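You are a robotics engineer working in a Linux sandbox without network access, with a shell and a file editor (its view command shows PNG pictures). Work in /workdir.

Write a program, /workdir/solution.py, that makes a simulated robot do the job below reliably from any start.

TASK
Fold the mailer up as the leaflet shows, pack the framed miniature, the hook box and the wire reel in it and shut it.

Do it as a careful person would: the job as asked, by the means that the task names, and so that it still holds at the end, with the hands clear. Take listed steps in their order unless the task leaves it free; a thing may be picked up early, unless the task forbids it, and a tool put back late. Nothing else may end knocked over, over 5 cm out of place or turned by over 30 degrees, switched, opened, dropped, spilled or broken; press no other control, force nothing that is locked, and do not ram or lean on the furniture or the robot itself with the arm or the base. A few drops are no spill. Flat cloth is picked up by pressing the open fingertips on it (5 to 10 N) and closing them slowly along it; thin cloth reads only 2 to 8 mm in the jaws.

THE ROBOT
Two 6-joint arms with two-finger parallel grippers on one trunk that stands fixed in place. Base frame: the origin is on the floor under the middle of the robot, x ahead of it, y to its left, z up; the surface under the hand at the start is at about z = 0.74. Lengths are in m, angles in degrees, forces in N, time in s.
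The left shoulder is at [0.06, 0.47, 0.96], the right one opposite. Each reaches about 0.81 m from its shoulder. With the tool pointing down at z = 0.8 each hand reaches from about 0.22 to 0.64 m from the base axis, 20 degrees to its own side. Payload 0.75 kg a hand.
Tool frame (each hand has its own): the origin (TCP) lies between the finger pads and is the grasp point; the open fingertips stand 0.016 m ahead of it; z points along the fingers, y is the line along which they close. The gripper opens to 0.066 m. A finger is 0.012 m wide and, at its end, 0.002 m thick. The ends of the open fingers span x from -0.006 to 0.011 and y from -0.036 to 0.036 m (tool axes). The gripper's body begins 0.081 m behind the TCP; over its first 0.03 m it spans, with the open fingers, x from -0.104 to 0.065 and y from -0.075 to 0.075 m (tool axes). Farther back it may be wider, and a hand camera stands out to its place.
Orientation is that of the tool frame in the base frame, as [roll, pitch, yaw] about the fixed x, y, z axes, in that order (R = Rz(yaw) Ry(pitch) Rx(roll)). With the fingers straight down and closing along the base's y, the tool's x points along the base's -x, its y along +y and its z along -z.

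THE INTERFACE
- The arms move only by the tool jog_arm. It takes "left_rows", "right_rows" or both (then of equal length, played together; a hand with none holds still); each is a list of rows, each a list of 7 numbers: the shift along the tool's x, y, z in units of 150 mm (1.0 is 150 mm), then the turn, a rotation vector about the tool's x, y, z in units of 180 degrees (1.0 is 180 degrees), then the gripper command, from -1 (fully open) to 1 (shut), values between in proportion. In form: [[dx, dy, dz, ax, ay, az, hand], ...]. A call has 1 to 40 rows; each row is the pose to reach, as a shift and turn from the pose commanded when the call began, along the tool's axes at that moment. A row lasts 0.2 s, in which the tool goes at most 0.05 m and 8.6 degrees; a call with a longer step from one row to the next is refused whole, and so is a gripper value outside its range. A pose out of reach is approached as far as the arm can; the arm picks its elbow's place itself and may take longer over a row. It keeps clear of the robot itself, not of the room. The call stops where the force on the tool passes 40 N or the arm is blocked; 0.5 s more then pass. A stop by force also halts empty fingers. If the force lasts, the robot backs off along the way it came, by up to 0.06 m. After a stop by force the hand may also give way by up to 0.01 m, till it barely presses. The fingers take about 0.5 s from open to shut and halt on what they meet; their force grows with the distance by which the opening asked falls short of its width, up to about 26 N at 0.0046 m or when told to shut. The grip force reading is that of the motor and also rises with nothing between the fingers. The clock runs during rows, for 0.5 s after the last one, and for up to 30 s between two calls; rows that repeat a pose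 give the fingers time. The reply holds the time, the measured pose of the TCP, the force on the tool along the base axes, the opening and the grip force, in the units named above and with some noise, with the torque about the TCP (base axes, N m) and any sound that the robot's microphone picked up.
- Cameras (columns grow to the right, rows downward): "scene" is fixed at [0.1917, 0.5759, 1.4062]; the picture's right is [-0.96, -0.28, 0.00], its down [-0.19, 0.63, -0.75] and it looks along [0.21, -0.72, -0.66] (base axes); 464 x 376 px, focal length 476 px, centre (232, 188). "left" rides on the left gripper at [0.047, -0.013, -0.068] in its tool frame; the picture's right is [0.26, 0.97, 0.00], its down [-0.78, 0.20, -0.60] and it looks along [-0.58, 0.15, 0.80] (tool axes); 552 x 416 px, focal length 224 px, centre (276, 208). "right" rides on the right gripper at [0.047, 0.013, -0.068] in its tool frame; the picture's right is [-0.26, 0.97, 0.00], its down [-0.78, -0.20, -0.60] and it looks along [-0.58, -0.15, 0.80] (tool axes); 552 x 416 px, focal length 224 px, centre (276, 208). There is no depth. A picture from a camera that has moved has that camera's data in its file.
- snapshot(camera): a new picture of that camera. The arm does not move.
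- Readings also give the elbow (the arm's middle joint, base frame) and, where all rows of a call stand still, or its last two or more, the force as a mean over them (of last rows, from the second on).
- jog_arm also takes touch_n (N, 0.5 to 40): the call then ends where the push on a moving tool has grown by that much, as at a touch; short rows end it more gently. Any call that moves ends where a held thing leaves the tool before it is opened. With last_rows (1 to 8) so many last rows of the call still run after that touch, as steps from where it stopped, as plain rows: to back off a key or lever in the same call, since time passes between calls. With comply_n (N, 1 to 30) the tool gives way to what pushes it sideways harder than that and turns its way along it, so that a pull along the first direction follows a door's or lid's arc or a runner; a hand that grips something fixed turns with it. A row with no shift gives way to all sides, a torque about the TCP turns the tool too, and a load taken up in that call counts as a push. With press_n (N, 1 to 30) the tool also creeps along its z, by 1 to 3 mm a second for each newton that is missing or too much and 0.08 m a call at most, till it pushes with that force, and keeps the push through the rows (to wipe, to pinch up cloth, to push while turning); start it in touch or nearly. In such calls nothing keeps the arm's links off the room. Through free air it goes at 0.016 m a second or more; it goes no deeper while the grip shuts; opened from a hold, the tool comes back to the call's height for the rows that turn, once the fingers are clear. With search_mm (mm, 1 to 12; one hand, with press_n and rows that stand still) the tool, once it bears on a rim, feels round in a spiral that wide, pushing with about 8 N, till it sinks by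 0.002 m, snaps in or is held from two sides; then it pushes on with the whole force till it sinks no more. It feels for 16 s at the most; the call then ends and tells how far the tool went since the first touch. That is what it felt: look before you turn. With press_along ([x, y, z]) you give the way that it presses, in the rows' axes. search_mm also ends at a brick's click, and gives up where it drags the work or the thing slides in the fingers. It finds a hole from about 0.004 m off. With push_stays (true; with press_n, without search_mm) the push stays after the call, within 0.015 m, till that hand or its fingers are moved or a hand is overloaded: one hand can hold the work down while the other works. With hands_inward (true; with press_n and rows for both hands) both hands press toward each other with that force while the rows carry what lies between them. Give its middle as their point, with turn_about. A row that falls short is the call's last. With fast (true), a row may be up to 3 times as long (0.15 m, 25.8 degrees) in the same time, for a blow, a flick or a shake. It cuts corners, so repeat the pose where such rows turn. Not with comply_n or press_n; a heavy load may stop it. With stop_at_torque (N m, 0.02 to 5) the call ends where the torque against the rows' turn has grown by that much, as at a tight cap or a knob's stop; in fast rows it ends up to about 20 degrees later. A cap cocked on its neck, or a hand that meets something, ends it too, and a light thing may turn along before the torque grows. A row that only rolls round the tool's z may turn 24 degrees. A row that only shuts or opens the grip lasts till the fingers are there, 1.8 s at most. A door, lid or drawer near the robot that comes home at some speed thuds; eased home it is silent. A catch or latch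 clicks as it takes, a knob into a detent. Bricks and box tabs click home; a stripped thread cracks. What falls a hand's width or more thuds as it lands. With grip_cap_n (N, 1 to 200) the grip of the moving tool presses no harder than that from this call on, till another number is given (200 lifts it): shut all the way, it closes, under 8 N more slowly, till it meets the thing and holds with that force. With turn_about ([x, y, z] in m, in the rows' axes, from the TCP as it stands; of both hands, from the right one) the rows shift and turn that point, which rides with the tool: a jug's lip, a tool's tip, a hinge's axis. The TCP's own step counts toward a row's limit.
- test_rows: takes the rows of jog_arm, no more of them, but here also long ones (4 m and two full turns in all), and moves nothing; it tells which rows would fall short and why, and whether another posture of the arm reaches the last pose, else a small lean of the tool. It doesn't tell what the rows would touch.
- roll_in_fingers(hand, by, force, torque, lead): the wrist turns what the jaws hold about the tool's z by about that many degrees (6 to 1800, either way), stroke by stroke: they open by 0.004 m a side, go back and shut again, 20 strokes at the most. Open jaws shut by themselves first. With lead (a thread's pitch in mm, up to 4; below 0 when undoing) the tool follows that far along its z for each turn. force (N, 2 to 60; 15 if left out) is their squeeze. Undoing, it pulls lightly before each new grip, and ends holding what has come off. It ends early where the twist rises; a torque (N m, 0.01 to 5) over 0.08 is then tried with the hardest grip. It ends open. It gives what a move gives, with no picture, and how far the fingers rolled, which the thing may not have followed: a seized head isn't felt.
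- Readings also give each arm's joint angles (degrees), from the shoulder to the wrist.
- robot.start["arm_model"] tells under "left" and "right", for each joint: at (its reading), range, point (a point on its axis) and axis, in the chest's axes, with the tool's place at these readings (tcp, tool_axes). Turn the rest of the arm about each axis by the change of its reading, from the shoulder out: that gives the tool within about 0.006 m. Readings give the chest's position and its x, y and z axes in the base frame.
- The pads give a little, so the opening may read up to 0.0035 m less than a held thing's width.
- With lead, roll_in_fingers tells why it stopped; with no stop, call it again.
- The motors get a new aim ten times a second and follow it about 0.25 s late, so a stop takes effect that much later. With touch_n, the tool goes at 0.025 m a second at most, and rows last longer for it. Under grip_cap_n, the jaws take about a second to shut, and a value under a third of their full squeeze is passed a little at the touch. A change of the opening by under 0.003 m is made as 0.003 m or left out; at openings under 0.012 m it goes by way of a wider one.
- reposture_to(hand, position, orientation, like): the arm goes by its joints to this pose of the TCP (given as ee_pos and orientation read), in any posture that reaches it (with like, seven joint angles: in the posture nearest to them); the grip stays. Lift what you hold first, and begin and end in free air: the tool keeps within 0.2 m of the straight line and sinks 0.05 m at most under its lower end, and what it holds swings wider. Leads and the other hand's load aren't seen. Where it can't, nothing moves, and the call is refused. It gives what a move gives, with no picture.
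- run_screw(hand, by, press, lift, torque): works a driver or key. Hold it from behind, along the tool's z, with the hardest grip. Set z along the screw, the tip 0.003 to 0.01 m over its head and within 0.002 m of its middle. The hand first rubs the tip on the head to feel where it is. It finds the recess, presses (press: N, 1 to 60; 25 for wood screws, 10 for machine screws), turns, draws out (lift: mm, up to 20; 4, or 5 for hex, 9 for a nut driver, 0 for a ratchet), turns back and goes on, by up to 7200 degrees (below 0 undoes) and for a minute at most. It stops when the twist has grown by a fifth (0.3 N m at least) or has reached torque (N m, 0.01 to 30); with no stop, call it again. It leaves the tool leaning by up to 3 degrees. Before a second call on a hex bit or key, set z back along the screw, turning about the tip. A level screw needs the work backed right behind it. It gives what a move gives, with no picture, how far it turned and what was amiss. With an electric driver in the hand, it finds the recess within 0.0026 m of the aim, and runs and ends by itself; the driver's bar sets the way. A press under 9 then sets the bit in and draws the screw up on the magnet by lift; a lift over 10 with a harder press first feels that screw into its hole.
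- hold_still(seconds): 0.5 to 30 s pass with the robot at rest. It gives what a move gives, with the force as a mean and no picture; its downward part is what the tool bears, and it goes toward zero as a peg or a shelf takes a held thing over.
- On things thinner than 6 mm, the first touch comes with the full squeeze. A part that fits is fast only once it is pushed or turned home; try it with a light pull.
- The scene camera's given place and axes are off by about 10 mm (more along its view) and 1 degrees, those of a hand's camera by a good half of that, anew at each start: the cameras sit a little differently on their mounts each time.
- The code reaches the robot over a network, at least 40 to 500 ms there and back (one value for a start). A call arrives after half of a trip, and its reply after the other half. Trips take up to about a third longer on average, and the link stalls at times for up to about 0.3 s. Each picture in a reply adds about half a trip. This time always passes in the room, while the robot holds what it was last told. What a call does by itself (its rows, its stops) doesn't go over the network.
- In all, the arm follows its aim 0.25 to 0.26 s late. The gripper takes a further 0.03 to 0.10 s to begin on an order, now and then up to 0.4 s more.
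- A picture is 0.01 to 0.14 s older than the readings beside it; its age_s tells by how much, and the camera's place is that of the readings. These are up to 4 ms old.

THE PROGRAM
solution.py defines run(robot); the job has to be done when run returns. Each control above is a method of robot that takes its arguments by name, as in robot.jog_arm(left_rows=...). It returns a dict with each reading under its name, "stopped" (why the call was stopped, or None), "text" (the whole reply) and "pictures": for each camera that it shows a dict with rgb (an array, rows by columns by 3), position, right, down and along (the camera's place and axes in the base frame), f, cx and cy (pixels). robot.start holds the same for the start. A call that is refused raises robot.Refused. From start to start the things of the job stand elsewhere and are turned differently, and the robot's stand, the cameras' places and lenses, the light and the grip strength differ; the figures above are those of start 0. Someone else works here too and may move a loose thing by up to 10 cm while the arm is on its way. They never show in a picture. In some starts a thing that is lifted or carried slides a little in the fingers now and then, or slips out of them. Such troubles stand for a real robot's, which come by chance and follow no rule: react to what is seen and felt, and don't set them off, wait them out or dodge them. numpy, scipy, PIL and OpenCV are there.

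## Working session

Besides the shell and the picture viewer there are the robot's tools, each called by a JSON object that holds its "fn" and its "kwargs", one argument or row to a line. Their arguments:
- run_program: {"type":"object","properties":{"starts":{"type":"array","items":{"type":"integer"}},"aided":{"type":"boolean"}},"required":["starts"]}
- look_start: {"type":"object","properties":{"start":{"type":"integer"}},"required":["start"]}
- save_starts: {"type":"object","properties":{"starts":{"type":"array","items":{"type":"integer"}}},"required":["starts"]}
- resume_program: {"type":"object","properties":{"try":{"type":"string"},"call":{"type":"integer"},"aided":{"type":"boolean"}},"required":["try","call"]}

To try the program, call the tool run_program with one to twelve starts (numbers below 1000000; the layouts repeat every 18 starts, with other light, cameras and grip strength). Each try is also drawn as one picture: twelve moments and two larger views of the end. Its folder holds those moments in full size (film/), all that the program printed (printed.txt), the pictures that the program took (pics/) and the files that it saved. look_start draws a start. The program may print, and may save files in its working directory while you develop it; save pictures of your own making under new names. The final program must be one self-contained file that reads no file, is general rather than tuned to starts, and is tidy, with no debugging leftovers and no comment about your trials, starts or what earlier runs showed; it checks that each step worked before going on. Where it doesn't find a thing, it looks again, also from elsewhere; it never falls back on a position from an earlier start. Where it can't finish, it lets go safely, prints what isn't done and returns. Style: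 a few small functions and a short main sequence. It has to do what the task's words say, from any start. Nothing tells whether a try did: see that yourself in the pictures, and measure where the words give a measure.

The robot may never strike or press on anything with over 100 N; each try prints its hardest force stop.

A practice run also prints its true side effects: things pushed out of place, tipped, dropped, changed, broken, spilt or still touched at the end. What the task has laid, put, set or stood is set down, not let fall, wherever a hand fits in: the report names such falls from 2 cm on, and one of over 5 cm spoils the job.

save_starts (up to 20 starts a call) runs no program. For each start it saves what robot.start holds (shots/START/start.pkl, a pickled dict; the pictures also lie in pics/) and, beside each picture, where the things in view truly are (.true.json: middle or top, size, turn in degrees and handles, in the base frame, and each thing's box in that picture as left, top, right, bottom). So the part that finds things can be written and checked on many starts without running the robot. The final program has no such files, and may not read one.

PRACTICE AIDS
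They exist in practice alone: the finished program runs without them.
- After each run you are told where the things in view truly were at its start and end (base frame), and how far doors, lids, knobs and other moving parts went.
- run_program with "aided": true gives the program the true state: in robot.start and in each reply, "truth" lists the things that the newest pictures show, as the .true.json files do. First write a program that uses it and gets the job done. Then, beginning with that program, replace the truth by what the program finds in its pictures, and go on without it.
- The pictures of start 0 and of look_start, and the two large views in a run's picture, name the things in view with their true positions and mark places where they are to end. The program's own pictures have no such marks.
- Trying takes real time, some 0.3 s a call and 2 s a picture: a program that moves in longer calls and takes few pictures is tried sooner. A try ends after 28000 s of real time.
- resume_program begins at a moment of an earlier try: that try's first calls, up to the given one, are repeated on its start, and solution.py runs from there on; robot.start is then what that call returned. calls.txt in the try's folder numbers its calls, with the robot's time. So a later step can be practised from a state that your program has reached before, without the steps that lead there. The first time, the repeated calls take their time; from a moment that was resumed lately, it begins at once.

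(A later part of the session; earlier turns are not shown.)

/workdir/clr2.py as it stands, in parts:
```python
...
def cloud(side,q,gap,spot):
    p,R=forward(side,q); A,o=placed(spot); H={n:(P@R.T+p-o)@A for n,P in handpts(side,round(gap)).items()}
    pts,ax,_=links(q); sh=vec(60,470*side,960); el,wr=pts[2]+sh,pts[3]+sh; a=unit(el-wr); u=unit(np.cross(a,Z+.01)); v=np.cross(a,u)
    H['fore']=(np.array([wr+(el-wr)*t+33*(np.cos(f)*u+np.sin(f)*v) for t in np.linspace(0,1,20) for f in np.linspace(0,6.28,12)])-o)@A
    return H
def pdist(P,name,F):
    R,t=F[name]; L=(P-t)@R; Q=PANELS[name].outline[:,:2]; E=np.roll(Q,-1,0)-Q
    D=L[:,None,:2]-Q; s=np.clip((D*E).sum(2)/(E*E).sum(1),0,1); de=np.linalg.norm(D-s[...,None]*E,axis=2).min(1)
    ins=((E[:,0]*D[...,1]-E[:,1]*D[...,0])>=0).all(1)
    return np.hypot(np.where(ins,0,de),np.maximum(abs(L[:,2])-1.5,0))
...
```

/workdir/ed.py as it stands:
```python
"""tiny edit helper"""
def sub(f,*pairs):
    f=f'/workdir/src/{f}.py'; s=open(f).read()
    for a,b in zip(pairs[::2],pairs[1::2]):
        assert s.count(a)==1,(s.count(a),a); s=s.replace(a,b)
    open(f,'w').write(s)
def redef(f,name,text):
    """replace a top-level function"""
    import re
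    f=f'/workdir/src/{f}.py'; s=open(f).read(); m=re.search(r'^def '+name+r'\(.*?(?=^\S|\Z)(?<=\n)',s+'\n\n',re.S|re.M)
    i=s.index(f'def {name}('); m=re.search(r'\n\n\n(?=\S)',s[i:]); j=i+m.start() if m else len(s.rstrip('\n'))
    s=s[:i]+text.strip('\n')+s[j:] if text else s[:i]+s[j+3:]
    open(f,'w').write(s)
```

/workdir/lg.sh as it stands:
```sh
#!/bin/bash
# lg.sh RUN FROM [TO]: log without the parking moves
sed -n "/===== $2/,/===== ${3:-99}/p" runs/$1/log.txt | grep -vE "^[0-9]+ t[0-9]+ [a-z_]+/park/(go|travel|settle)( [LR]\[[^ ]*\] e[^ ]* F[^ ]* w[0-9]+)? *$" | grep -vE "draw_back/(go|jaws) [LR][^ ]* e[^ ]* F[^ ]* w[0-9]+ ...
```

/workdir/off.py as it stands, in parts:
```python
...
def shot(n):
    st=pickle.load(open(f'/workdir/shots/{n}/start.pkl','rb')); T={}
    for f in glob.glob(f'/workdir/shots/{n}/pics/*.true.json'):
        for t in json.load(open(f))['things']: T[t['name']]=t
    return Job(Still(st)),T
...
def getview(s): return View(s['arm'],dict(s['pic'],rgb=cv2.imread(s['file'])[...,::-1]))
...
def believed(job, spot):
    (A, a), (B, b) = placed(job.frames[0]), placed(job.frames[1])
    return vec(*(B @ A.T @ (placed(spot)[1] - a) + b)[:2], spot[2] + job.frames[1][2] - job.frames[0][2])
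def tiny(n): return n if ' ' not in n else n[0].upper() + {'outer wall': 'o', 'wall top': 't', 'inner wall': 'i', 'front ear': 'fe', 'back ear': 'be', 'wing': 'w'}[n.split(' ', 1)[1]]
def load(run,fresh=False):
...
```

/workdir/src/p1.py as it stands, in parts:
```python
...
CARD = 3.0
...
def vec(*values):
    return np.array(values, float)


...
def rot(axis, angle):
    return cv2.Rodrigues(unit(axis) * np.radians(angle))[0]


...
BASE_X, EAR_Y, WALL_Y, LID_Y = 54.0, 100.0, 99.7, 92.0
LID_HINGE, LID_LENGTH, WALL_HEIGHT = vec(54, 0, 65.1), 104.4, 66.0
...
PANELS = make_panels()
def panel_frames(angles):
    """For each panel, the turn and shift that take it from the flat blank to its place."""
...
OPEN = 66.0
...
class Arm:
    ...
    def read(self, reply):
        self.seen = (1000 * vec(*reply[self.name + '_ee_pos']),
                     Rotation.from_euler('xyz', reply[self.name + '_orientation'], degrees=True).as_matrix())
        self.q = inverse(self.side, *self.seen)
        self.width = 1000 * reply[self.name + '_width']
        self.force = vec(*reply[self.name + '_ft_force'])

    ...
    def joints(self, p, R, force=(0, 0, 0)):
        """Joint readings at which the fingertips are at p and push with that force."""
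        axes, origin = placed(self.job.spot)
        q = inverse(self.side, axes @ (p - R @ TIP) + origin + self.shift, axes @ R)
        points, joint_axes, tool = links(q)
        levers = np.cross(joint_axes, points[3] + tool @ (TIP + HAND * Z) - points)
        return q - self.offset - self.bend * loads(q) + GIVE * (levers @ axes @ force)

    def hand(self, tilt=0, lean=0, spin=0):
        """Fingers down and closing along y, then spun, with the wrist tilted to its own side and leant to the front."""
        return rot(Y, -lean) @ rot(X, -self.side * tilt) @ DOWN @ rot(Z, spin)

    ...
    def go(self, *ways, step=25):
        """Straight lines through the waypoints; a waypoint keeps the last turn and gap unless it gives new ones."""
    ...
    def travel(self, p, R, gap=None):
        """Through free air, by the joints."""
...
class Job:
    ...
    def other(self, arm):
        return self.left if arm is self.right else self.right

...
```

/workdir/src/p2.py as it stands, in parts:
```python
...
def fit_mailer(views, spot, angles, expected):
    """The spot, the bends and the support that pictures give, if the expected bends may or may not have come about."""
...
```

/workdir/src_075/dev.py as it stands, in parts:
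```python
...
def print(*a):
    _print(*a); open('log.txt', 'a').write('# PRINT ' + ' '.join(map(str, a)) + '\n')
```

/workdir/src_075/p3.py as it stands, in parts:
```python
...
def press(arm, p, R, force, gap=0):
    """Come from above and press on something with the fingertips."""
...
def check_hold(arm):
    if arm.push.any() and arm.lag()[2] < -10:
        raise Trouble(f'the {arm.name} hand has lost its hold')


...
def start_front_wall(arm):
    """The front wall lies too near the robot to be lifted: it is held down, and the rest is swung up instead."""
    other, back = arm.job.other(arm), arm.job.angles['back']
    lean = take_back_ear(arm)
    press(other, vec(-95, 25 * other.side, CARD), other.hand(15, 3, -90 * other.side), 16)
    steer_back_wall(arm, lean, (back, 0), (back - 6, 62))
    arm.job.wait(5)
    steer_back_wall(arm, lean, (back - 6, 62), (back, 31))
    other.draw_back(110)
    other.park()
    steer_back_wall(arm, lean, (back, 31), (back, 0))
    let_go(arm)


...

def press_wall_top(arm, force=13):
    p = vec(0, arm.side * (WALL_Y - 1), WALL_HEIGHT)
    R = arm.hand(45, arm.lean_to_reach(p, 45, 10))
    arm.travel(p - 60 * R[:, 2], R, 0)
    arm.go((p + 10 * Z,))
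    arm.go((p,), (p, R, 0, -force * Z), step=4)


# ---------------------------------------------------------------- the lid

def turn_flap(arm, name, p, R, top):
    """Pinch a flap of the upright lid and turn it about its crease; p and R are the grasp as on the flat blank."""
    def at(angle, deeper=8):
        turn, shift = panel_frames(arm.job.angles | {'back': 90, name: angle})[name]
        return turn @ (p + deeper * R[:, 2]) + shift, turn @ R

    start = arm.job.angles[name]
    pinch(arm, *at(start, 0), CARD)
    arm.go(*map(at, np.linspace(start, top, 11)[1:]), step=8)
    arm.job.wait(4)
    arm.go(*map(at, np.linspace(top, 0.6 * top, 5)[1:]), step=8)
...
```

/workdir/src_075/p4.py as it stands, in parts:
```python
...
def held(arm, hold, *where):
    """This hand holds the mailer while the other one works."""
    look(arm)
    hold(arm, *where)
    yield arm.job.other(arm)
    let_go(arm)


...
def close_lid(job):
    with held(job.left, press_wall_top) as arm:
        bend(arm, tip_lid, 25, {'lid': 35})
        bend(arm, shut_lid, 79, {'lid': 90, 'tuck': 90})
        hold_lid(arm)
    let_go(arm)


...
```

```bash
cd /workdir && export OMP_NUM_THREADS=1 && cat > v/ed76.py <<'E'
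from ed import *
sub('p3', '''# ---------------------------------------------------------------- the lid

''', '''# ---------------------------------------------------------------- the lid

def hold_wall_edge(arm):
    """Lay the ends of the open fingers across a side wall's outer edge, clear of the lid; their corners would dig in."""
    p, R = vec(0, arm.side * (WALL_Y + 3.8), WALL_HEIGHT), arm.hand(42, 0, -90 * arm.side)
    arm.travel(p + vec(0, 60 * arm.side, 45), R, OPEN)
    arm.go((p + vec(0, 3 * arm.side, 10),))
    arm.go((p,), (p, R, None, vec(0, -3 * arm.side, -12)), step=4)
    check_hold(arm)


''')
sub('p3', 'def press_wall_top(arm, force=13):', 'def press_wall_top(arm, force):')
sub('p4', 'with held(job.left, press_wall_top) as arm:', 'with held(job.left, hold_wall_edge) as arm:')
sub('p3', 'press(other, vec(-95, 25 * other.side, CARD)', 'press(other, vec(-88, 25 * other.side, CARD)')
E
PYTHONPATH=. python3 v/ed76.py && cat clr2.py && cat dry.py && time python3 dry.py 0
```

```text
"""clearance of the hand's parts along a dry-run trace"""
exec(open('/workdir/off.py').read())
from scipy.spatial import cKDTree
from functools import lru_cache
def loft(secs,st=4.):
    P=[]
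    for (d0,*a),(d1,*b) in zip(secs,secs[1:]):
        for t in np.linspace(0,1,int(np.ceil((d1-d0)/st))+1):
            x0,x1,y0,y1=np.array(a)*(1-t)+np.array(b)*t; d=d0+(d1-d0)*t
            xs=np.linspace(x0,x1,int(abs(x1-x0)/st)+2); ys=np.linspace(y0,y1,int(abs(y1-y0)/st)+2)
            for i,x in enumerate(xs):
                for j,y in enumerate(ys):
                    if t in (0,1) or i in (0,len(xs)-1) or j in (0,len(ys)-1): P.append((x,y,16-d))
    return np.array(P)
@lru_cache(None)
def handpts(side,w):
    H={}; w=w/2
    for n,s in (('f+',1),('f-',-1)):
        P=loft([(0,-2,8,w,w+2),(30,-15,19,w+1,w+19),(58,-28,29,w+4,w+29),(65,-23,23,w+4,w+29),(85,-23,23,w+6,w+30)],4.)*[1,s,1]
        H['tip'+n[1]]=P[P[:,2]>0]; H[n]=P[P[:,2]<=0]
    c=-13*side
    H['rail']=loft([(85,-25,25,-76,76),(109,-25,25,-76,76)],6.); H['cam']=loft([(82,40,68,c-11,c+11),(105,25,68,c-11,c+11)],5.)
    H['motor']=loft([(109,-43,20,-22,22),(150,-43,20,-24,24),(235,-40,35,-38,38)],8.); H['brk']=loft([(112,-104,-43,-22,22),(152,-104,-43,-22,22)],7.)
    return H
def cloud(side,q,gap,spot):
    p,R=forward(side,q); A,o=placed(spot); H={n:(P@R.T+p-o)@A for n,P in handpts(side,round(gap)).items()}
    pts,ax,_=links(q); sh=vec(60,470*side,960); el,wr=pts[2]+sh,pts[3]+sh; a=unit(el-wr); u=unit(np.cross(a,Z+.01)); v=np.cross(a,u)
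    H['fore']=(np.array([wr+(el-wr)*t+33*(np.cos(f)*u+np.sin(f)*v) for t in np.linspace(0,1,20) for f in np.linspace(0,6.28,12)])-o)@A
    return H
def pdist(P,name,F):
    R,t=F[name]; L=(P-t)@R; Q=PANELS[name].outline[:,:2]; E=np.roll(Q,-1,0)-Q
    D=L[:,None,:2]-Q; s=np.clip((D*E).sum(2)/(E*E).sum(1),0,1); de=np.linalg.norm(D-s[...,None]*E,axis=2).min(1)
    ins=((E[:,0]*D[...,1]-E[:,1]*D[...,0])>=0).all(1)
    return np.hypot(np.where(ins,0,de),np.maximum(abs(L[:,2])-1.5,0))
def clear(H,ang,skip=(),other=None,tips=False):
    F=panel_frames(ang); out=[]
    for n,P in H.items():
        if n[:3]=='tip' and not tips: continue
        if n[:3]!='tip' and n[0]!='f' or n=='fore': out.append((P[:,2].min(),n,'table'))
        for m in PANELS:
            if m not in skip: out.append((pdist(P,m,F).min(),n,m))
    if other is not None:
        for k,Q in other.items():
            T=cKDTree(Q)
            for n,P in H.items(): out.append((T.query(P[::2],distance_upper_bound=60)[0].min(),n,'other '+k))
    return sorted(out)
def show(o,k=3): return '; '.join(f'{a}-{b} {d:.0f}' for d,a,b in o[:k])
def drawing(Hs,ang,sc=1.1,views=((0,1),(1,2),(0,2)),size=(480,420)):
    F=panel_frames(ang); T=[]
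    for a,b in views:
        im=np.full((*size,3),255,'u1'); f=lambda P:np.int32(np.c_[size[1]/2+P[:,a]*sc*(-1 if a==1 else 1),(size[0]/2 if b==1 else size[0]-20)-P[:,b]*sc])
        for H,c in zip(Hs,((200,120,0),(0,0,220),(0,150,0),(150,0,150))):
            for P in H.values(): cv2.polylines(im,[cv2.convexHull(f(P))],True,c,1,cv2.LINE_AA)
        for n,(R,t) in F.items(): cv2.polylines(im,[f(PANELS[n].outline@R.T+t)],True,(0,0,0),1,cv2.LINE_AA)
        T.append(im)
    return np.hstack(T)
if __name__=='__main__':
    T=pickle.load(open(f'/tmp/fk/trace{sys.argv[1]}.pkl','rb')); last=None; acc={}
    def flush():
        o=sorted((d,*k) for k,d in acc.items() if d<(25 if k[1].startswith("other") else 14))
        if o: print(last,show(o,6))
    for side,q,gap,who,spot,ang,exp,oq,og in T[::2]:
        if len(sys.argv)>2 and not any(k in who for k in sys.argv[2:]): continue
        if (who,side)!=last: flush(); acc={}; last=who,side
        H=cloud(side,q,gap,spot); free='park' in who
        for d,a,b in clear(H,ang|exp if free else ang,skip=() if free else exp,other=cloud(-side,oq,og,spot),tips=free): acc[a,b]=min(d,acc.get((a,b),99))
    flush()
"""dry run over layouts: python3 dry.py 0 1 2"""
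import sys,os,subprocess,numpy as np,pickle
sys.path.insert(0,'/workdir'); import fake
src=''.join(open(f'/workdir/src/{f}.py').read() for f in ('p1','p2','p3','p4','dev','stub'))
open('/tmp/dry_solution.py','w').write(src)
os.makedirs('/tmp/fk',exist_ok=True); os.chdir('/tmp/fk')
for n in map(int,sys.argv[1:]):
    G=fake.load('/tmp/dry_solution.py'); r=fake.Fake(n,G); G['run'](r); W={}; P={}
    for side,q,gap,who,*_ in G['TRACE']:
        m=G['joint_room'](q)
        if m<W.get((who,side),(3,))[0]: W[who,side]=m,np.degrees(q).round().astype(int).tolist()
        p,R=G['forward'](side,q); c=p+np.array([[65,0,-82],[-104,0,-112],[-104,0,-152],[0,76,-85],[0,-76,-85],[0,0,-235],[0,0,16]])@R.T
        m=np.max((c[:,::2]-(165,838)),1).min()
        if m<P.get((who,side),12): P[who,side]=m
    print(n,'clock',round(r.clock),*[f'\n   J {k[0]} {k[1]} {v[0]:.0f} {v[1]}' for k,v in W.items()],*[f'\n   P {k[0]} {k[1]} {v:.0f}' for k,v in P.items()])
    pickle.dump(G['TRACE'],open(f'/tmp/fk/trace{n}.pkl','wb'))
0 clock 1681
real	0m3.349s
user	0m3.261s
sys	0m0.060s
```

```bash
cd /workdir && cat v/e4.py; echo ------; cat v/e5.py; echo ------; cat v/w1.py; echo -----; cat off.py; diff src_075/p2.py src/p2.py
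```

```text
exec(open('/workdir/off.py').read())
ims=[]
for a in sys.argv[2:]:
    r,n=a.split(':'); job,S=load(r if '_' in r else '058_start'+r); s=[s for s in S if s['n']==int(n)][0]; v=getview(s); job.spot=s['belief'][0]
    if sys.argv[1]=='look':
        spot,ang,sup=fit_mailer([v],s['belief'][0],s['belief'][1],s['expected']); sl=mailer_slabs(spot,ang); ims.append(label(overlay(v,sl,v.find_edges(sl,3),1),a)); print(a,s['expected'],sup)
        continue
    name=[n for n in THINGS if n[0]==sys.argv[1]][0]; sp=spot_thing(v,name); im=overlay(v,thing_slabs(name,sp) if sp is not None else [])
    c=v.colours; m=np.zeros_like(im); m[c['table']]=(0,120,0); m[c['card']]=(0,90,160); m[c[name]]=(255,255,255)
    ims+=[label(im,a),m]
sheet(ims,4 if sys.argv[1]!='look' else 3,sc=.62 if sys.argv[1]!='look' else .85)
------
exec(open('/workdir/off.py').read())
ims=[]
for a in sys.argv[1:]:
    r,n=a.split(':'); job,S=load(r if '_' in r else '059_start'+r); ns=list(map(int,n.split(','))); ss=[s for s in S if s['n'] in ns]; V=[getview(s) for s in ss]; s=ss[0]; job.spot=s['belief'][0]
    spot,ang,sup=fit_mailer(V,s['belief'][0],s['belief'][1],s['expected']); sl=mailer_slabs(spot,ang)
    print(a,{tiny(k):(round(ang[k]),round(ss[-1]['angles'].get(k,0)),round(s['belief'][1][k])) for k in s['expected']},sup)
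    for v in V: ims.append(label(overlay(v,sl,v.find_edges(sl,3),1),a))
sheet(ims,4,sc=.8)
------
exec(open('/workdir/off.py').read())
job,S=load('075_start178'); ss=[s for s in S if s['n'] in (876,879,884)]; vs=[getview(s) for s in ss]; s=ss[0]; job.spot=s['belief'][0]
print(s['expected'], {tiny(k):round(v) for k,v in s['belief'][1].items()})
spot,ang,sup=fit_mailer(vs,s['belief'][0],s['belief'][1],s['expected']); print(spot,ang['right wing'],ang['lid'],sup)
for a in range(20,115,6): print(a,[int(cover([v],spot,ang|{'right wing':a})) for v in vs])
ims=[]
for A in ang, ang|{'right wing':43}:
    for v in vs: sl=mailer_slabs(spot,A); ims.append(overlay(v,sl,v.find_edges(sl,3),1))
for v in vs:
    m=cv2.resize(v.card_votes,None,fx=2,fy=2,interpolation=0); ims.append(np.uint8(np.dstack([m*100+128]*3)))
sheet(ims,3,sc=.85)
-----
"""offline helpers"""
import glob,json,pickle,sys,time
for f in ('p1','p2','p3','p4'): exec(compile(open(f'/workdir/src/{f}.py').read(),f,'exec'))
np.set_printoptions(precision=1,suppress=True,linewidth=170)
class Still:
    Refused=KeyError
    def __init__(s,start): s.start=start
    def reposture_to(s,**k): raise KeyError
def shot(n):
    st=pickle.load(open(f'/workdir/shots/{n}/start.pkl','rb')); T={}
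    for f in glob.glob(f'/workdir/shots/{n}/pics/*.true.json'):
        for t in json.load(open(f))['things']: T[t['name']]=t
    return Job(Still(st)),T
def tspot(t,add=0): return vec(t['centre'][0]*1000,t['centre'][1]*1000,t['yaw']+add)
def overlay(view,slabs,pairs=None,sc=1):
    im=cv2.resize(view.rgb.clip(0,255).astype('u1')[...,::-1],None,fx=sc,fy=sc,interpolation=cv2.INTER_CUBIC)
    for p,_,h in slabs:
        for u in view.project(p[view.depth(p)>15]): cv2.circle(im,tuple(np.int32((u+.5)*sc).tolist()),0 if sc<2 else 1,(255,0,0),-1)
    if pairs is not None:
        for u in pairs[2]: cv2.circle(im,tuple(np.int32((u+.5)*sc).tolist()),1,(0,0,255),-1)
    return im
def sheet(ims,cols,fn='v/a.png',sc=1):
    ims=[cv2.resize(i,None,fx=sc,fy=sc,interpolation=cv2.INTER_AREA) for i in ims]; ims+=[ims[0]*0]*(-len(ims)%cols)
    cv2.imwrite(fn,np.vstack([np.hstack(ims[i:i+cols]) for i in range(0,len(ims),cols)]))
def label(im,t): cv2.putText(im,str(t),(4,22),0,0.7,(255,0,255),2); return im
def loadrun(d):
    d=glob.glob(f'/workdir/runs/{d}')[0]; job=Job(Still(pickle.load(open(d+'/start.pkl','rb')))); S=pickle.load(open(d+'/shots.pkl','rb'))
    F=sorted((f for f in glob.glob(d+'/pics/*.png') if '/000_' not in f),key=lambda f:int(f.split('/')[-1].split('_')[0]))
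    for s,f in zip(S,F):
        assert s['cam'] in f; s['file']=f; s['arm']=job.left if s['cam']=='left' else job.right
    return job,S
def getview(s): return View(s['arm'],dict(s['pic'],rgb=cv2.imread(s['file'])[...,::-1]))
def offcal(job,S):
    """the survey, again, from a run's pictures"""
    S=[s for s in S if 'survey' in s['who'] or 'overview' in s['who']]; C=[s for s in S if 'overview' not in s['who']]
    job.spot=search_mailer([View(arm, job.robot.start['pictures'][arm.name]) for arm in job.arms],vec(*WORK_SPOT),{})
    O=[s for s in S if 'overview' in s['who']]
    views=[getview(s) for s in O if s['arm'] is job.right][:4]+[getview(s) for s in O if s['arm'] is job.left][:4]; tips={}; fits=[]
    for arm in job.arms:
        own=[getview(s) for s in C if s['arm'] is arm][:14]; tips[arm]=find_fingertips(own)
        x,sup=calibrate(own,{arm:tips[arm]},align(arm,own[::2],job.spot),(20,12,8,5,3)); job.spot=x[:3]; fits.append(x); views+=own
    x=calibrate(views,tips,np.r_[(fits[0][:3]+fits[1][:3])/2,fits[0][3:],fits[1][3:]],(8,5,3,3))[0]; job.spot=x[:3]
    job.table=map_table(views,job.spot); job.room=room_map(without_things(job.table)); job.frames=S[0]['spots']['mailer'].copy(),job.spot.copy()
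    for name in THINGS:
        spots=[spot for spot in (spot_thing(view,name) for view in views) if spot is not None]
        if spots: job.things[name]=min(spots,key=lambda spot:np.linalg.norm((spots-spot)[:,:2],axis=1).sum())
    return x,views
def believed(job, spot):
    (A, a), (B, b) = placed(job.frames[0]), placed(job.frames[1])
    return vec(*(B @ A.T @ (placed(spot)[1] - a) + b)[:2], spot[2] + job.frames[1][2] - job.frames[0][2])
def tiny(n): return n if ' ' not in n else n[0].upper() + {'outer wall': 'o', 'wall top': 't', 'inner wall': 'i', 'front ear': 'fe', 'back ear': 'be', 'wing': 'w'}[n.split(' ', 1)[1]]
def load(run,fresh=False):
    job,S=loadrun(run); f=f'/workdir/v/cal_{run}.pkl'
    import os
    if fresh or not os.path.exists(f):
        x,_=offcal(job,S); pickle.dump((x,job.table,job.things,job.frames),open(f,'wb'))
    x,job.table,job.things,job.frames=pickle.load(open(f,'rb')); job.spot=x[:3]; job.room=room_map(without_things(job.table))
    for arm,own in zip(job.arms,x[3:].reshape(2,-1)): arm.calibrate(own)
    return job,S
31c31
<     blown = rgb[..., 0] > 250
---
>     blown = rgb[..., 0] > max(170, 0.95 * np.percentile(rgb[::2, ::2, 0], 99))
36c36
<     blown &= abs(rgb[..., 2] / (rgb[..., 1] + 1) - 0.74) < 0.09
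---
>     blown &= (abs(rgb[..., 2] / (rgb[..., 1] + 1) - 0.74) < 0.09) & (rgb[..., 0] > 0.91 * rgb[..., 1])
196c196
<     changed = list(expected)
---
>     changed, most = list(expected), [max(angle, angles[name]) + 20 for name, angle in expected.items()]
199a200,201
>             if np.any(values[3:] > most):
>                 return -np.inf
```

```bash
cd /workdir && export OMP_NUM_THREADS=1 && (python3 clr2.py 0 start_front_wall hold_wall_edge hold_lid tip_lid shut_lid close_lid > v/c1.txt 2>&1 &) ; sed -n 1,260p src/p2.py; sleep 20; cat v/c1.txt
```

```text
# ---------------------------------------------------------------- seeing

def rim(outline):
    """Points about 5 mm apart on an anticlockwise outline, and the outward normal at each."""
    points, normals = [], []
    for a, b in zip(outline, np.roll(outline, -1, 0)):
        n = max(1, round(np.linalg.norm(b - a) / 5))
        points += [a + (b - a) * (i + 0.5) / n for i in range(n)]
        normals += [np.cross(unit(b - a), Z)] * n
    return np.array(points), np.array(normals)


RIMS = {name: rim(panel.outline) for name, panel in PANELS.items()}


def slab(spot, points, normals, thickness, R, t):
    """A flat piece in the base frame: its rim points, their normals, and the way from them to one face."""
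    axes, origin = placed(spot)
    R = axes @ R
    return np.array([points @ R.T + axes @ t + origin, normals @ R.T, 0 * points + thickness / 2 * R[:, 2]])


def mailer_slabs(spot, angles):
    return [slab(spot, *RIMS[name], CARD, *frame) for name, frame in panel_frames(angles).items()]


def balanced(rgb):
    """The picture without its colour cast, judged by the green table, and with overexposed card made warm again."""
    blown = rgb[..., 0] > max(170, 0.95 * np.percentile(rgb[::2, ::2, 0], 99))
    pixels = cv2.resize(rgb, None, fx=0.25, fy=0.25, interpolation=cv2.INTER_AREA).reshape(-1, 3)
    felt = pixels[(pixels[:, 1] > 1.05 * pixels[:, ::2].max(1)) & (pixels[:, 1] > 60)]
    if len(felt) > 200:
        rgb = rgb * np.float32(vec(0.318, 0.377, 0.305) / np.median(felt / felt.sum(1)[:, None], 0))
    blown &= (abs(rgb[..., 2] / (rgb[..., 1] + 1) - 0.74) < 0.09) & (rgb[..., 0] > 0.91 * rgb[..., 1])
    return np.maximum(rgb, (blown * rgb[..., 2])[..., None] * np.float32([1.58, 1.34, 1]))


class View:
    """A picture from a hand camera."""

    def __init__(self, arm, picture):
        self.arm, self.f, self.middle = arm, picture['f'], vec(picture['cx'], picture['cy']) - 0.5
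        eye, axes = camera_pose(picture)
        R = axes @ arm.mount[1].T
        self.q = inverse(arm.side, eye - R @ arm.mount[0], R)
        self.loads, self.rgb = loads(self.q), balanced(picture['rgb'].astype('f4'))
        self.place()

    def place(self):
        """Work out where the camera was, by the arm's present calibration."""
        arm = self.arm
        p, R = forward(arm.side, self.q + arm.offset + arm.bend * self.loads)
        self.eye, self.axes = p - arm.shift + R @ arm.lens[0], R @ arm.lens[1]

    def depth(self, points):
        return (points - self.eye) @ self.axes[:, 2]

    def project(self, points):
        local = (points - self.eye) @ self.axes
        return local[:, :2] / np.maximum(local[:, 2:], 1) * self.f + self.middle

    def on_plane(self, pixels, height):
        rays = np.c_[(pixels - self.middle) / self.f, np.ones(len(pixels))] @ self.axes.T
        return self.eye + rays * (TABLE + height - self.eye[2]) / np.minimum(rays[:, 2:], -0.05)

    def silhouette(self, slabs, shrink=1):
        mask = np.zeros(np.array(self.rgb.shape[:2]) // shrink, 'u1')
        for points, _, half in slabs:
            corners = np.vstack([points + half, points - half])
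            pixels = self.project(corners[self.depth(corners) > 15])
            if len(pixels) > 2:
                cv2.fillConvexPoly(mask, cv2.convexHull(np.int32(((pixels + 0.5) / shrink - 0.5) * 16)), 1, shift=4)
        return mask

    @cached_property
    def colours(self):
        """For each kind of surface, the pixels that may show it."""
        soft = cv2.GaussianBlur(self.rgb, (0, 0), 1)
        total = soft.sum(2) + 10
        red, green, blue = np.moveaxis(soft, 2, 0) / total
        ruddy, yellow, dark = red - green, green - blue, total < 0.36 * np.percentile(total, 70)
        kinds = {'table': (ruddy < -0.025) & (yellow > 0.025) & (yellow < 0.13),
                 'card': 2 * ruddy + yellow > 0.15,
                 'framed miniature': (ruddy > -0.025) & (ruddy < 0.5 * yellow) & (yellow > 0.14) | (total > 560) & (abs(ruddy) < 0.025),
                 'hook box': (ruddy + yellow < -0.08) & (yellow < -0.03),
                 'wire reel': (ruddy > 0.08) & (yellow < 0.45 * ruddy)}
        return {kind: pixels & ~dark for kind, pixels in kinds.items()} | {'dark': dark}

    @cached_property
    def card_votes(self):
        """At half size: above zero on card, below on what lies behind it, zero on the fingers and on the brown floor."""
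        votes = np.select([self.colours[kind] for kind in ('dark', 'card', 'table')], [0, 1, -1], -0.5).astype('f4')
        votes = cv2.resize(votes, None, fx=0.5, fy=0.5, interpolation=cv2.INTER_AREA)
        pixels = 2 * np.argwhere(votes > 0)[:, ::-1]
        votes[votes > 0] *= self.on_plane(pixels, 0)[:, 0] > TABLE_FRONT
        return votes

    def find_edges(self, slabs, reach):
        """Pair the slabs' visible outline with edges in the picture: rim index, face, pixel and normal of each pair."""
        points, normals, half = np.concatenate(slabs, 1)
        pixels = self.project(points)
        along = self.project(points + np.cross(normals, half) / np.linalg.norm(half, axis=1)[:, None]) - pixels
        across = along[:, ::-1] * [1, -1] / (np.linalg.norm(along, axis=1)[:, None] + 1e-9)
        out, face = (np.sign(np.sum((self.project(points + d) - pixels) * across, 1))[:, None] for d in (normals, half))
        across, face = across * out, face * out
        pixels, mask = self.project(points + face * half), self.silhouette(slabs)
        inside = (self.depth(points) > 30) & np.all((pixels > 6) & (pixels < np.array(mask.shape[::-1]) - 7), 1)
        index = np.flatnonzero(inside)
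        for offset in (2, 5):
            index = index[mask[tuple(np.int32(pixels[index] + offset * across[index] + 0.5).T[::-1])] == 0]
        if not len(index):
            return index, face[index], pixels[index], across[index]
        pixels, across, steps = pixels[index], across[index], np.arange(-reach - 3, reach + 3.1, 0.5)
        lines = [(pixels + k * across[:, ::-1] * [1, -1])[:, None] + steps[:, None] * across[:, None] for k in (-1, 0, 1)]
        profile = sum(cv2.remap(self.rgb, line.astype('f4'), None, cv2.INTER_LINEAR, borderMode=cv2.BORDER_REPLICATE)
                      for line in lines) / 3
        signal, fits = card_step(profile)
        drop = sum(signal[:, 6 - k:-6 - k] - signal[:, 6 + k:k - 6] for k in (1, 2, 3)) / 3
        before, at, after = drop[:, :-2], drop[:, 1:-1], drop[:, 2:]
        merit = np.where(fits[:, 1:-1] & (at >= before) & (at > after) & (at > 5), at / (1 + (steps[7:-7] / reach) ** 2), 0)
        best = np.arange(len(index)), merit.argmax(1)
        shift = steps[7:-7][best[1]] + (before - after)[best] / 4 / np.minimum((before + after - 2 * at)[best], -1e-6)
        good = merit[best] > 0
        return index[good], face[index[good]], (pixels + shift[:, None] * across)[good], across[good]


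def card_step(profile):
    """Card is warmer in colour than the table and the leaflet, and these are not as dark as the fingers."""
    signal, total = profile @ vec(1, -0.6, -0.4), profile.sum(2) + 10
    warmth = signal / total
    inner, outer = np.s_[:, :-12], np.s_[:, 12:]
    return signal, (warmth[inner] - warmth[outer] > 0.045) & (warmth[inner] > 0.03) & (total[outer] > 0.3 * total[inner])


def fit(views, shape, start, spread, reaches, extra=lambda: []):
    """Adjust the values that shape() turns into slabs till their outline lies on the pictures' edges.

    Gives the values and the number of rim points that then lie on an edge.
    """
    def misfit(values):
        points, _, half = np.concatenate(shape(values), 1)
        return np.concatenate([np.sum((view.project(points[i] + face * half[i]) - pixels) * across, 1) + view.arm.blur
                               for view, (i, face, pixels, across) in zip(views, pairs)] + [extra()])

    values = start
    for reach in reaches:
        slabs = shape(values)
        pairs = [view.find_edges(slabs, reach) for view in views]
        miss = left = misfit(values)
        slope = np.array([(misfit(values + nudge / 100) - miss) * 100 for nudge in np.diag(spread)])
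        for scale in reach * vec(1, 0.5, 0.3, 0.2, 0.2, 0.2):
            weighed = slope / (1 + (left / scale) ** 2)
            change = -np.linalg.solve(weighed @ slope.T + np.eye(len(start)), weighed @ miss + (values - start) / spread)
            left = miss + change @ slope
        values = values + change * spread
    return values, np.sum(abs(misfit(values)) < 1)


def climb(score, values, steps, scales):
    """Pattern search for the highest score; gives the score and the values."""
    best = score(values)
    for scale in scales:
        moved = True
        while moved:
            moved = False
            for move in scale * np.vstack([np.diag(steps), -np.diag(steps)]):
                trial = score(values + move)
                if trial > best:
                    best, values, moved = trial, values + move, True
    return best, values


def snap(arm):
    arm.job.wait(0.5)
    return View(arm, arm.job.robot.snapshot(camera=arm.name)['pictures'][arm.name])


def cover(views, spot, angles):
    """How well the mailer's silhouette covers the card in these pictures."""
    slabs = mailer_slabs(spot, angles)
    return sum(np.sum(view.card_votes * view.silhouette(slabs, 2)) for view in views)


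def search_mailer(views, spot, angles):
    """Roughly where the mailer is, even if far from that spot; the leaflet's drawings lie beyond the search."""
    def score(spot):
        return cover(views, spot, angles) if np.all(abs(spot - WORK_SPOT) < (150, 250, 70)) else -np.inf

    return max((climb(score, spot + turn * Z, vec(4, 4, 1.5), (8, 4, 2, 1)) for turn in (0, -30, 30)), key=lambda r: r[0])[1]


def fit_mailer(views, spot, angles, expected):
    """The spot, the bends and the support that pictures give, if the expected bends may or may not have come about."""
    changed, most = list(expected), [max(angle, angles[name]) + 20 for name, angle in expected.items()]

    def search(start):
        def score(values):
            if np.any(values[3:] > most):
                return -np.inf
            return cover(views, values[:3], angles | dict(zip(changed, values[3:]))) - np.sum(abs(values - start) / steps) * 4

        steps = np.r_[1, 1, 0.5, [4] * len(changed)]
        return climb(score, start, steps, (8, 4, 2, 1))

    starts = [np.r_[spot, [guess[name] for name in changed]] for guess in (expected, angles)[:1 + bool(expected)]]
    values = max(map(search, starts), key=lambda r: r[0])[1]
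    bent = changed + [name for name in PANELS if angles[name] and name not in changed]
    start = np.r_[values, [angles[name] for name in bent[len(changed):]]]
    spread = np.r_[2, 2, 1, [3] * len(changed), [1] * (len(bent) - len(changed))]
    values, support = fit(views, lambda values: mailer_slabs(values[:3], angles | dict(zip(bent, values[3:]))), start, spread,
                          (8, 5, 3, 3))
    return values[:3], angles | dict(zip(bent, values[3:])), support


def lies_on_lid(view):
    """Whether the half-folded blank has rocked over backward."""
    job = view.arm.job
    angles = job.angles | job.expected

    def score(base):
        return climb(lambda spot: cover([view], spot, angles | {'base': base}), job.spot, vec(2, 2, 1), (4, 2, 1))[0]

    return 15 < angles['back'] < 60 and not job.other(view.arm).push.any() and score(angles['back']) > score(0)


def more_views(arm):
    """Ever more pictures of the mailer, from the parking place on; lid and wing show well only from the side and from above."""
    views = [snap(arm)]
    if lies_on_lid(views[0]):
        hold_base(arm, -10, 165)
        let_go(arm)
        views = [snap(arm)]
    for x, y, z, tilt, lean, spin in ((0, 230, 175, 15, 10, 90), (-15, 110, 230, 5, 20, 0)):
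        if 'lid' not in arm.job.expected:
            yield views
        arm.travel(vec(x, y * arm.side, z), arm.hand(tilt, lean, spin * arm.side), OPEN)
        views.append(snap(arm))
        arm.park()
    yield views


def look(arm):
    """Bring the mailer's spot and bends up to date; if they don't fit, search widely, and doubt every bend."""
    job = arm.job
    for views in more_views(arm):
        for wide in False, True:
            spot = search_mailer(views, job.spot, job.angles | job.expected) if wide else job.spot
            doubted = {name: angle for name, angle in job.angles.items() if angle and wide and len(views) > 1}
            spot, angles, support = fit_mailer(views, spot, job.angles, doubted | job.expected)
            if support >= 45 + 60 * len(views):
                job.spot, job.angles, job.expected = spot, angles, {}
                return
    raise Trouble('the mailer is not in sight')


# ---------------------------------------------------------------- calibration

FINGERTIP_CORNERS = np.array([[8, -33, 16], [-2.2, -33, 16], [8, 33, 16], [-2.2, 33, 16]])
('start_walls/start_front_wall', -1) f+-right back ear 3; f--right back ear 5
('start_walls/start_front_wall/steer_back_wall', -1) f+-right back ear 0; f--right back ear 0
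('start_walls/start_front_wall/steer_back_wall', -1) f+-right back ear 0; f--right back ear 0
('close_lid/tip_lid', -1) f+-tuck 0; f--tuck 0; rail-tuck 0; cam-tuck 7
('close_lid/shut_lid', -1) f+-front 3
('close_lid/hold_lid', -1) f--lid 3; f--tuck 4; f+-lid 6; f+-tuck 7
('close_lid/let_go/draw_back', -1) f--lid 0; f--tuck 0; f+-lid 6; f+-tuck 7
```

```bash
cd /workdir && W=220 ./lg.sh 075_start178 3 4 | sed -n 1,70p; for r in runs/07[45]_start*; do echo $(basename $r) $(grep -m1 -A1 -E "start_front_wall/steer_back_wall/go" $r/log.txt | grep -oE "(front=[0-9]+|M\[[^ ]*\]| L\[[^ ]*\] e[^ ]* F[^ ]*)" | tr '\n' ' '); done
```

```text
# ===== 3 start the front and back walls
174 more_views/snap 
# look err [ 0.7 -2.3 -0. ] 
176 press/go L[-1,48,10] e[-1,3,-5] F[-1,6,1] w0 
177 press/go L[0,44,4] e[0,-1,1] F[1,-3,20] w0 
179 more_views/snap 
# look err [ 0.4  0.4 -0.1] 
181 pinch/go R[87,-101,20] e[0,-1,-2] F[0,0,1] w37 
182 pinch/jaws R[85,-100,18] e[-2,0,-4] F[-3,-2,2] w10 
183 pinch/jaws R[85,-99,18] e[-2,1,-4] F[1,1,4] w2 
184 steer_back_wall/go R[46,-103,38] e[1,-3,-1] F[3,1,0] w2 Rbe=88 back=59 M[-8,2,-2,1,0]
185 bend_back_wall/wait L[-4,40,4] e[-3,-2,1] F[1,-3,21] w0 R[46,-103,39] e[0,-3,-1] F[3,1,1] w2 
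186 steer_back_wall/go R[63,-105,33] e[-3,-5,-6] F[-4,-3,-5] w2 back=28
193 more_views/snap 
# look err [ 0.9  0.8 -0.5] 
197 pinch/go R[67,-101,35] e[0,-1,-1] F[1,0,2] w37 
198 pinch/jaws R[66,-101,34] e[0,-1,-2] F[0,0,2] w10 
199 pinch/jaws R[66,-100,34] e[-1,0,-2] F[2,0,3] w2 
200 slide_to/go R[94,-24,34] e[1,-2,-2] F[-2,-4,3] w2 Rbe=89 M[32,85,-4,2,0]
207 more_views/snap 
# look err [ 0.7 -1.1 -0.1] 
209 more_views/snap 
# look err [-0.2  0.3 -0.2] 
211 pinch/go R[69,-101,35] e[1,-1,-1] F[2,1,3] w37 
212 pinch/jaws R[68,-102,34] e[0,-2,-2] F[-2,-2,2] w10 
213 pinch/jaws R[68,-101,34] e[0,-1,-2] F[1,0,4] w2 M[-5,2,1,2,0]
215 press/go L[-96,26,14] e[-1,1,-1] F[0,0,1] w0 
216 press/go L[-96,26,4] e[-1,1,1] F[1,-3,16] w0 
217 steer_back_wall/go R[-16,-108,129] e[8,-8,1] F[4,2,-2] w2 Lfe=3 front=14 back=39 M[-35,-5,-2,62,44]
218 start_front_wall/wait L[-104,25,8] e[-9,0,5] F[-4,3,28] w0 R[-17,-108,129] e[7,-8,1] F[5,1,-1] w2 front=13
219 steer_back_wall/go R[32,-104,90] e[-1,-4,-4] F[-5,-6,-1] w2 front=8 back=34 M[-18,-1,0,34,22]
220 draw_back/go L[-99,20,10] e[-4,-5,7] F[0,2,0] w0 front=3 M[-18,0,1,36,21]
224 steer_back_wall/go R[68,-100,35] e[0,0,-1] F[-6,-6,2] w2 back=28 M[-7,2,2,3,1]
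226 draw_back/jaws R[68,-99,35] e[0,1,-1] F[-6,-4,1] w34 M[-7,2,2,1,0]
231 more_views/snap 
# look err [ 0.9  0.8 -0.3] 
233 pinch/go R[66,-102,33] e[-1,-2,-3] F[1,0,1] w37 
234 pinch/jaws R[66,-102,32] e[-2,-2,-4] F[-2,-2,1] w10 
235 pinch/jaws R[66,-102,32] e[-2,-2,-4] F[2,0,3] w2 M[-5,2,1,2,0]
237 press/go L[-96,25,12] e[-1,0,-3] F[2,-1,2] w0 
238 press/go L[-96,25,4] e[-1,0,1] F[1,0,18] w0 !left hand out of reach, approached as far as the arm can: row 9 (row 9: the arm would meet the robot's body; short by 0.005 m and 1.0 degrees) front=-0
239 steer_back_wall/go R[-16,-110,128] e[8,-10,1] F[5,2,-2] w2 Rbe=87 front=15 back=36 M[-34,-6,-3,62,45]
240 start_front_wall/wait L[-102,24,8] e[-7,-1,5] F[-4,5,27] w0 R[-17,-110,129] e[7,-10,1] F[4,1,-1] w2 front=12
241 steer_back_wall/go R[32,-105,89] e[-1,-5,-5] F[-5,-6,0] w2 Rbe=89 front=7 back=32 M[-17,-3,0,34,23]
242 draw_back/go L[-98,19,8] e[-3,-6,6] F[-1,-1,-2] w0 front=2 back=35 M[-13,-1,0,38,21]
247 steer_back_wall/go R[68,-100,34] e[0,0,-2] F[-6,-4,1] w2 back=28 M[-5,3,2,6,3]
249 draw_back/jaws R[68,-99,34] e[0,1,-2] F[-7,-4,2] w34 M[-5,3,2,1,0]
254 more_views/snap 
# look err [ 0.1  0.6 -0.6] 
256 pinch/go R[68,-101,34] e[1,-1,-2] F[1,1,2] w37 
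257 pinch/jaws R[67,-102,32] e[-1,-2,-4] F[-2,-1,2] w10 
258 pinch/jaws R[66,-103,32] e[-2,-3,-4] F[-3,-2,3] w2 M[-5,1,1,2,0]
260 press/go L[-96,28,12] e[-1,3,-3] F[-1,2,1] w0 
261 press/go L[-96,28,4] e[-1,3,1] F[0,4,17] w0 !left hand out of reach, approached as far as the arm can: row 8 (row 8: the arm would meet the robot's body; short by 0.007 m and 1.0 degrees) 
262 steer_back_wall/go R[55,-105,65] e[80,-5,-63] F[-4,-4,-1] w2 !stopped in row 9 (left hand): the force on the tool passed its limit at 40 N (the readings are from after the stop); the commanded pose is now the mea bac
263 recover/go L[-90,24,7] e[5,-1,4] F[1,-2,2] w0 !stopped in row 4 (left hand): the force on the tool passed its limit at 40 N (the readings are from after the stop); the commanded pose is now the mea M[-6,-4,0,17,10]
# PRINT the left arm was stopped: stopped in row 4 (left hand): the force on the tool passed its limit at 40 N (the readings are from after the stop); the commanded pose is now the measured one
264 let_go/draw_back/go REFUSED row 1 steps farther than a row can; nothing moved
# PRINT 3 TROUBLE the right arm refused a move: row 1 steps farther than a row can; nothing moved
265 draw_back/go L[-91,26,6] e[-1,2,0] F[-1,1,1] w0 M[-8,-4,0,17,10]
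266 draw_back/go L[-97,45,71] e[-3,1,-3] F[2,-5,-3] w0 Rbe=88 M[-8,-4,0,17,8]
270 draw_back/go R[56,-107,63] e[-1,0,0] F[4,4,-2] w2 back=28
271 draw_back/jaws R[56,-107,62] e[-1,0,-1] F[4,3,-2] w34 M[-2,-4,0,26,27]
276 pinch/go R[65,-100,32] e[-2,0,-4] F[-1,-3,1] w37 
277 pinch/jaws R[64,-100,31] e[-4,0,-5] F[-2,-2,1] w10 Rbe=93 M[-3,-1,0,26,27]
278 pinch/jaws R[64,-100,30] e[-4,0,-6] F[2,-1,3] w2 Rbe=90 M[-7,1,2,26,26]
279 slide_to/go R[64,-97,31] e[-3,0,-5] F[2,2,-2] w2 M[-3,7,0,26,26]
286 more_views/snap 
# PRINT TIPPED
288 press/go L[-10,166,14] e[0,1,-1] F[-1,1,2] w0 back=26 M[-12,1,2,11,10]
074_start160 front=58 M[-32,3,0,51,61] L[-97,28,5] e[-2,3,2] F[-2,4,25]
074_start161 front=60 M[-34,-1,0,52,62] L[-98,27,5] e[-3,2,2] F[-1,2,23]
074_start162 front=62 M[-24,-2,0,50,62] L[-99,27,4] e[-4,2,1] F[-2,4,22]
074_start163 front=58 M[-31,0,0,51,61] L[-96,26,4] e[-1,1,1] F[1,-3,18]
074_start164 front=58 M[-23,-6,-1,50,60] L[-98,25,3] e[-3,0,0] F[0,-2,19]
074_start165 front=61 M[-32,1,1,50,62] L[-95,26,3] e[0,1,0] F[1,-2,18]
074_start167 front=62 M[-29,0,0,50,63] L[-96,28,4] e[-1,3,1] F[0,0,22]
074_start170 front=62 M[-29,3,2,50,62] L[-95,28,4] e[0,3,1] F[-1,1,22]
074_start172 front=61 M[-32,4,0,49,61] L[-97,27,3] e[-2,2,0] F[0,-1,20]
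074_start174 front=60 M[-26,1,0,49,61] L[-97,26,4] e[-2,1,1] F[0,2,22]
074_start175 front=61 M[-35,2,0,50,62] L[-97,25,4] e[-2,0,1] F[2,-3,19]
074_start177 front=62 M[-24,1,-1,50,63] L[-97,26,4] e[-2,1,1] F[1,0,21]
075_start162 front=63 M[-25,-4,0,50,64] L[-98,28,3] e[-3,3,0] F[-1,4,26]
075_start167 front=62 M[-29,-1,1,50,62] L[-95,27,4] e[0,2,1] F[0,0,20]
075_start174 front=61 M[-28,0,0,49,61] L[-98,26,4] e[-3,1,1] F[-1,1,22]
075_start178 front=14 M[-35,-5,-2,62,44] L[-104,25,8] e[-9,0,5] F[-4,3,28] front=13
075_start179 front=59 M[-32,0,0,51,61] L[-98,26,5] e[-3,1,2] F[-1,2,22]
075_start184 front=62 M[-26,3,1,50,62] L[-95,28,2] e[0,3,-1] F[0,0,20]
075_start186 front=60 M[-31,0,1,49,61] L[-97,26,3] e[-2,1,0] F[2,-2,18]
075_start187 front=61 M[-29,-3,0,50,62] L[-98,26,3] e[-3,1,0] F[-1,3,22]
075_start189 front=61 M[-24,4,0,49,62] L[-98,26,4] e[-3,1,1] F[1,0,22]
075_start191 front=61 M[-31,-5,0,50,62] L[-97,27,4] e[-2,2,1] F[1,0,21]
075_start193 front=61 M[-35,0,0,49,61] L[-96,26,4] e[-1,1,1] F[2,-2,21]
075_start194 front=56 M[-28,3,0,51,59] L[-98,26,4] e[-3,1,1] F[0,1,22]
```

```bash
cd /workdir && export OMP_NUM_THREADS=1 && cat > v/h2.py <<'E'
src=open('/workdir/clr2.py').read().split("if __name__")[0]; exec(src)
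job,T0=shot(int(glob.glob('/workdir/shots/*')[0].split('/')[-1])); L=job.left; R_=job.right
job.spot=vec(365,-15,0)
for x in -95,-90,-88,-85:
    q=L.joints(vec(x,25,3),L.hand(15,3,-90)); H=cloud(1,q,0,job.spot); o=[]
    for sw in 58,62,66:
        piv=vec(-54,0,1.5); T=rot(Y,-sw)
        H2={n:(P-piv)@T+piv for n,P in H.items()}
        F=panel_frames({'back':28,'left back ear':90,'right back ear':90})
        o.append(min((pdist(P,m,F).min().round(),n,m) for n,P in H2.items() for m in PANELS if 'front' not in m))
    print(x,o,np.degrees(q).round())
E
python3 v/h2.py; python3 clr2.py 0 park | tail -5; cat > v/reg.py <<'E'
"""old vs new colour balance on the looks of some runs"""
exec(open('/workdir/off.py').read())
new=balanced
g={}; exec(open('/workdir/src_075/p2.py').read().split('class View')[0].split('def balanced')[1].join(['def balanced','']),globals(),g); old=g['balanced']
for run in sys.argv[1:]:
    balanced=new; job,S=load(run); groups=[]
    for s in S:
        if 'more_views' not in s['who']: continue
        if groups and s['n']-groups[-1][-1]['n']<=6 and s['expected']==groups[-1][0]['expected'] and 'lid' in s['expected'] and len(groups[-1])<3: groups[-1].append(s)
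        else: groups.append([s])
    n=0; worst=[0,0]
    for G in groups:
        s=G[0]; res=[]
        if not s['expected']: continue
        ims=[cv2.imread(t['file'])[...,::-1].astype('f4') for t in G]
        if all(np.abs(old(i)-new(i)).sum(2).astype(bool).mean()<0.002 for i in ims): continue
        for balanced in old,new:
            V=[getview(t) for t in G]; job.spot=s['belief'][0]
            res.append(fit_mailer(V,s['belief'][0],s['belief'][1],s['expected']))
        n+=1; true=believed(job,s['spots']['mailer']); k=next(iter(s['expected']))
        e=[(np.linalg.norm((r[0]-true)[:2]),r[1][k]-G[-1]['angles'].get(k,0),r[2]) for r in res]
        if abs(e[0][0]-e[1][0])>1.5 or abs(e[0][1]-e[1][1])>4 or e[1][2]<0.85*e[0][2]: print(run,s['n'],tiny(k),'old',np.round(e[0]),'new',np.round(e[1]),flush=True)
    print(run,'compared',n,flush=True)
E
(timeout 500 python3 v/reg.py 075_start178 075_start162 075_start167 075_start174 075_start179 075_start184 > v/r1.txt 2>&1 &); timeout 500 python3 v/reg.py 075_start186 075_start187 075_start189 075_start191 075_start193 075_start194 > v/r2.txt 2>&1; cat v/r1.txt v/r2.txt
```

```text
-95 [(np.float64(15.0), 'rail', 'base'), (np.float64(9.0), 'rail', 'base'), (np.float64(3.0), 'rail', 'base')] [ -64.   38.   96.   -8.   31. -147.]
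-90 [(np.float64(11.0), 'rail', 'base'), (np.float64(4.0), 'rail', 'base'), (np.float64(0.0), 'rail', 'base')] [ -63.   38.   95.   -8.   32. -146.]
-88 [(np.float64(9.0), 'rail', 'base'), (np.float64(3.0), 'rail', 'base'), (np.float64(0.0), 'rail', 'base')] [ -63.   39.   95.   -8.   32. -146.]
-85 [(np.float64(6.0), 'rail', 'base'), (np.float64(0.0), 'rail', 'base'), (np.float64(0.0), 'rail', 'base')] [ -62.   39.   95.   -8.   32. -146.]
('fold_front_ears/fold_front_ear/park', 1) f--left front ear 7; tip--left front ear 11
('roll_side_wall/roll_wall/park', -1) rail-other rail 23
('roll_side_wall/roll_wall/park', -1) rail-other rail 13
('roll_side_wall/roll_wall/park', -1) rail-other rail 23
('roll_side_wall/roll_wall/park', -1) rail-other rail 13
075_start178 143 Lbe old [  1.   0. 113.] new [  4.   0. 117.]
075_start178 286 front old [ 3. 49. 51.] new [ 4. 33. 46.]
075_start178 293 front old [  1.  29. 102.] new [  1.   5. 116.]
075_start178 315 front old [  0.  -3. 119.] new [  0. -14. 113.]
075_start178 331 front old [  0.  -1. 119.] new [  1.  -5. 115.]
075_start178 409 front old [  1.  13. 138.] new [  1.   0. 146.]
075_start178 468 front old [  1.  12. 103.] new [  1.  -0. 106.]
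075_start178 471 front old [  2.   8. 138.] new [  2.  -1. 161.]
075_start178 987 lid old [  1.  35. 324.] new [  1.  -0. 534.]
075_start178 compared 37
075_start162 compared 8
075_start167 compared 22
075_start174 compared 13
075_start179 compared 0
075_start186 compared 8
075_start187 compared 15
075_start189 compared 9
075_start191 compared 11
075_start193 compared 12
075_start194 compared 12
```

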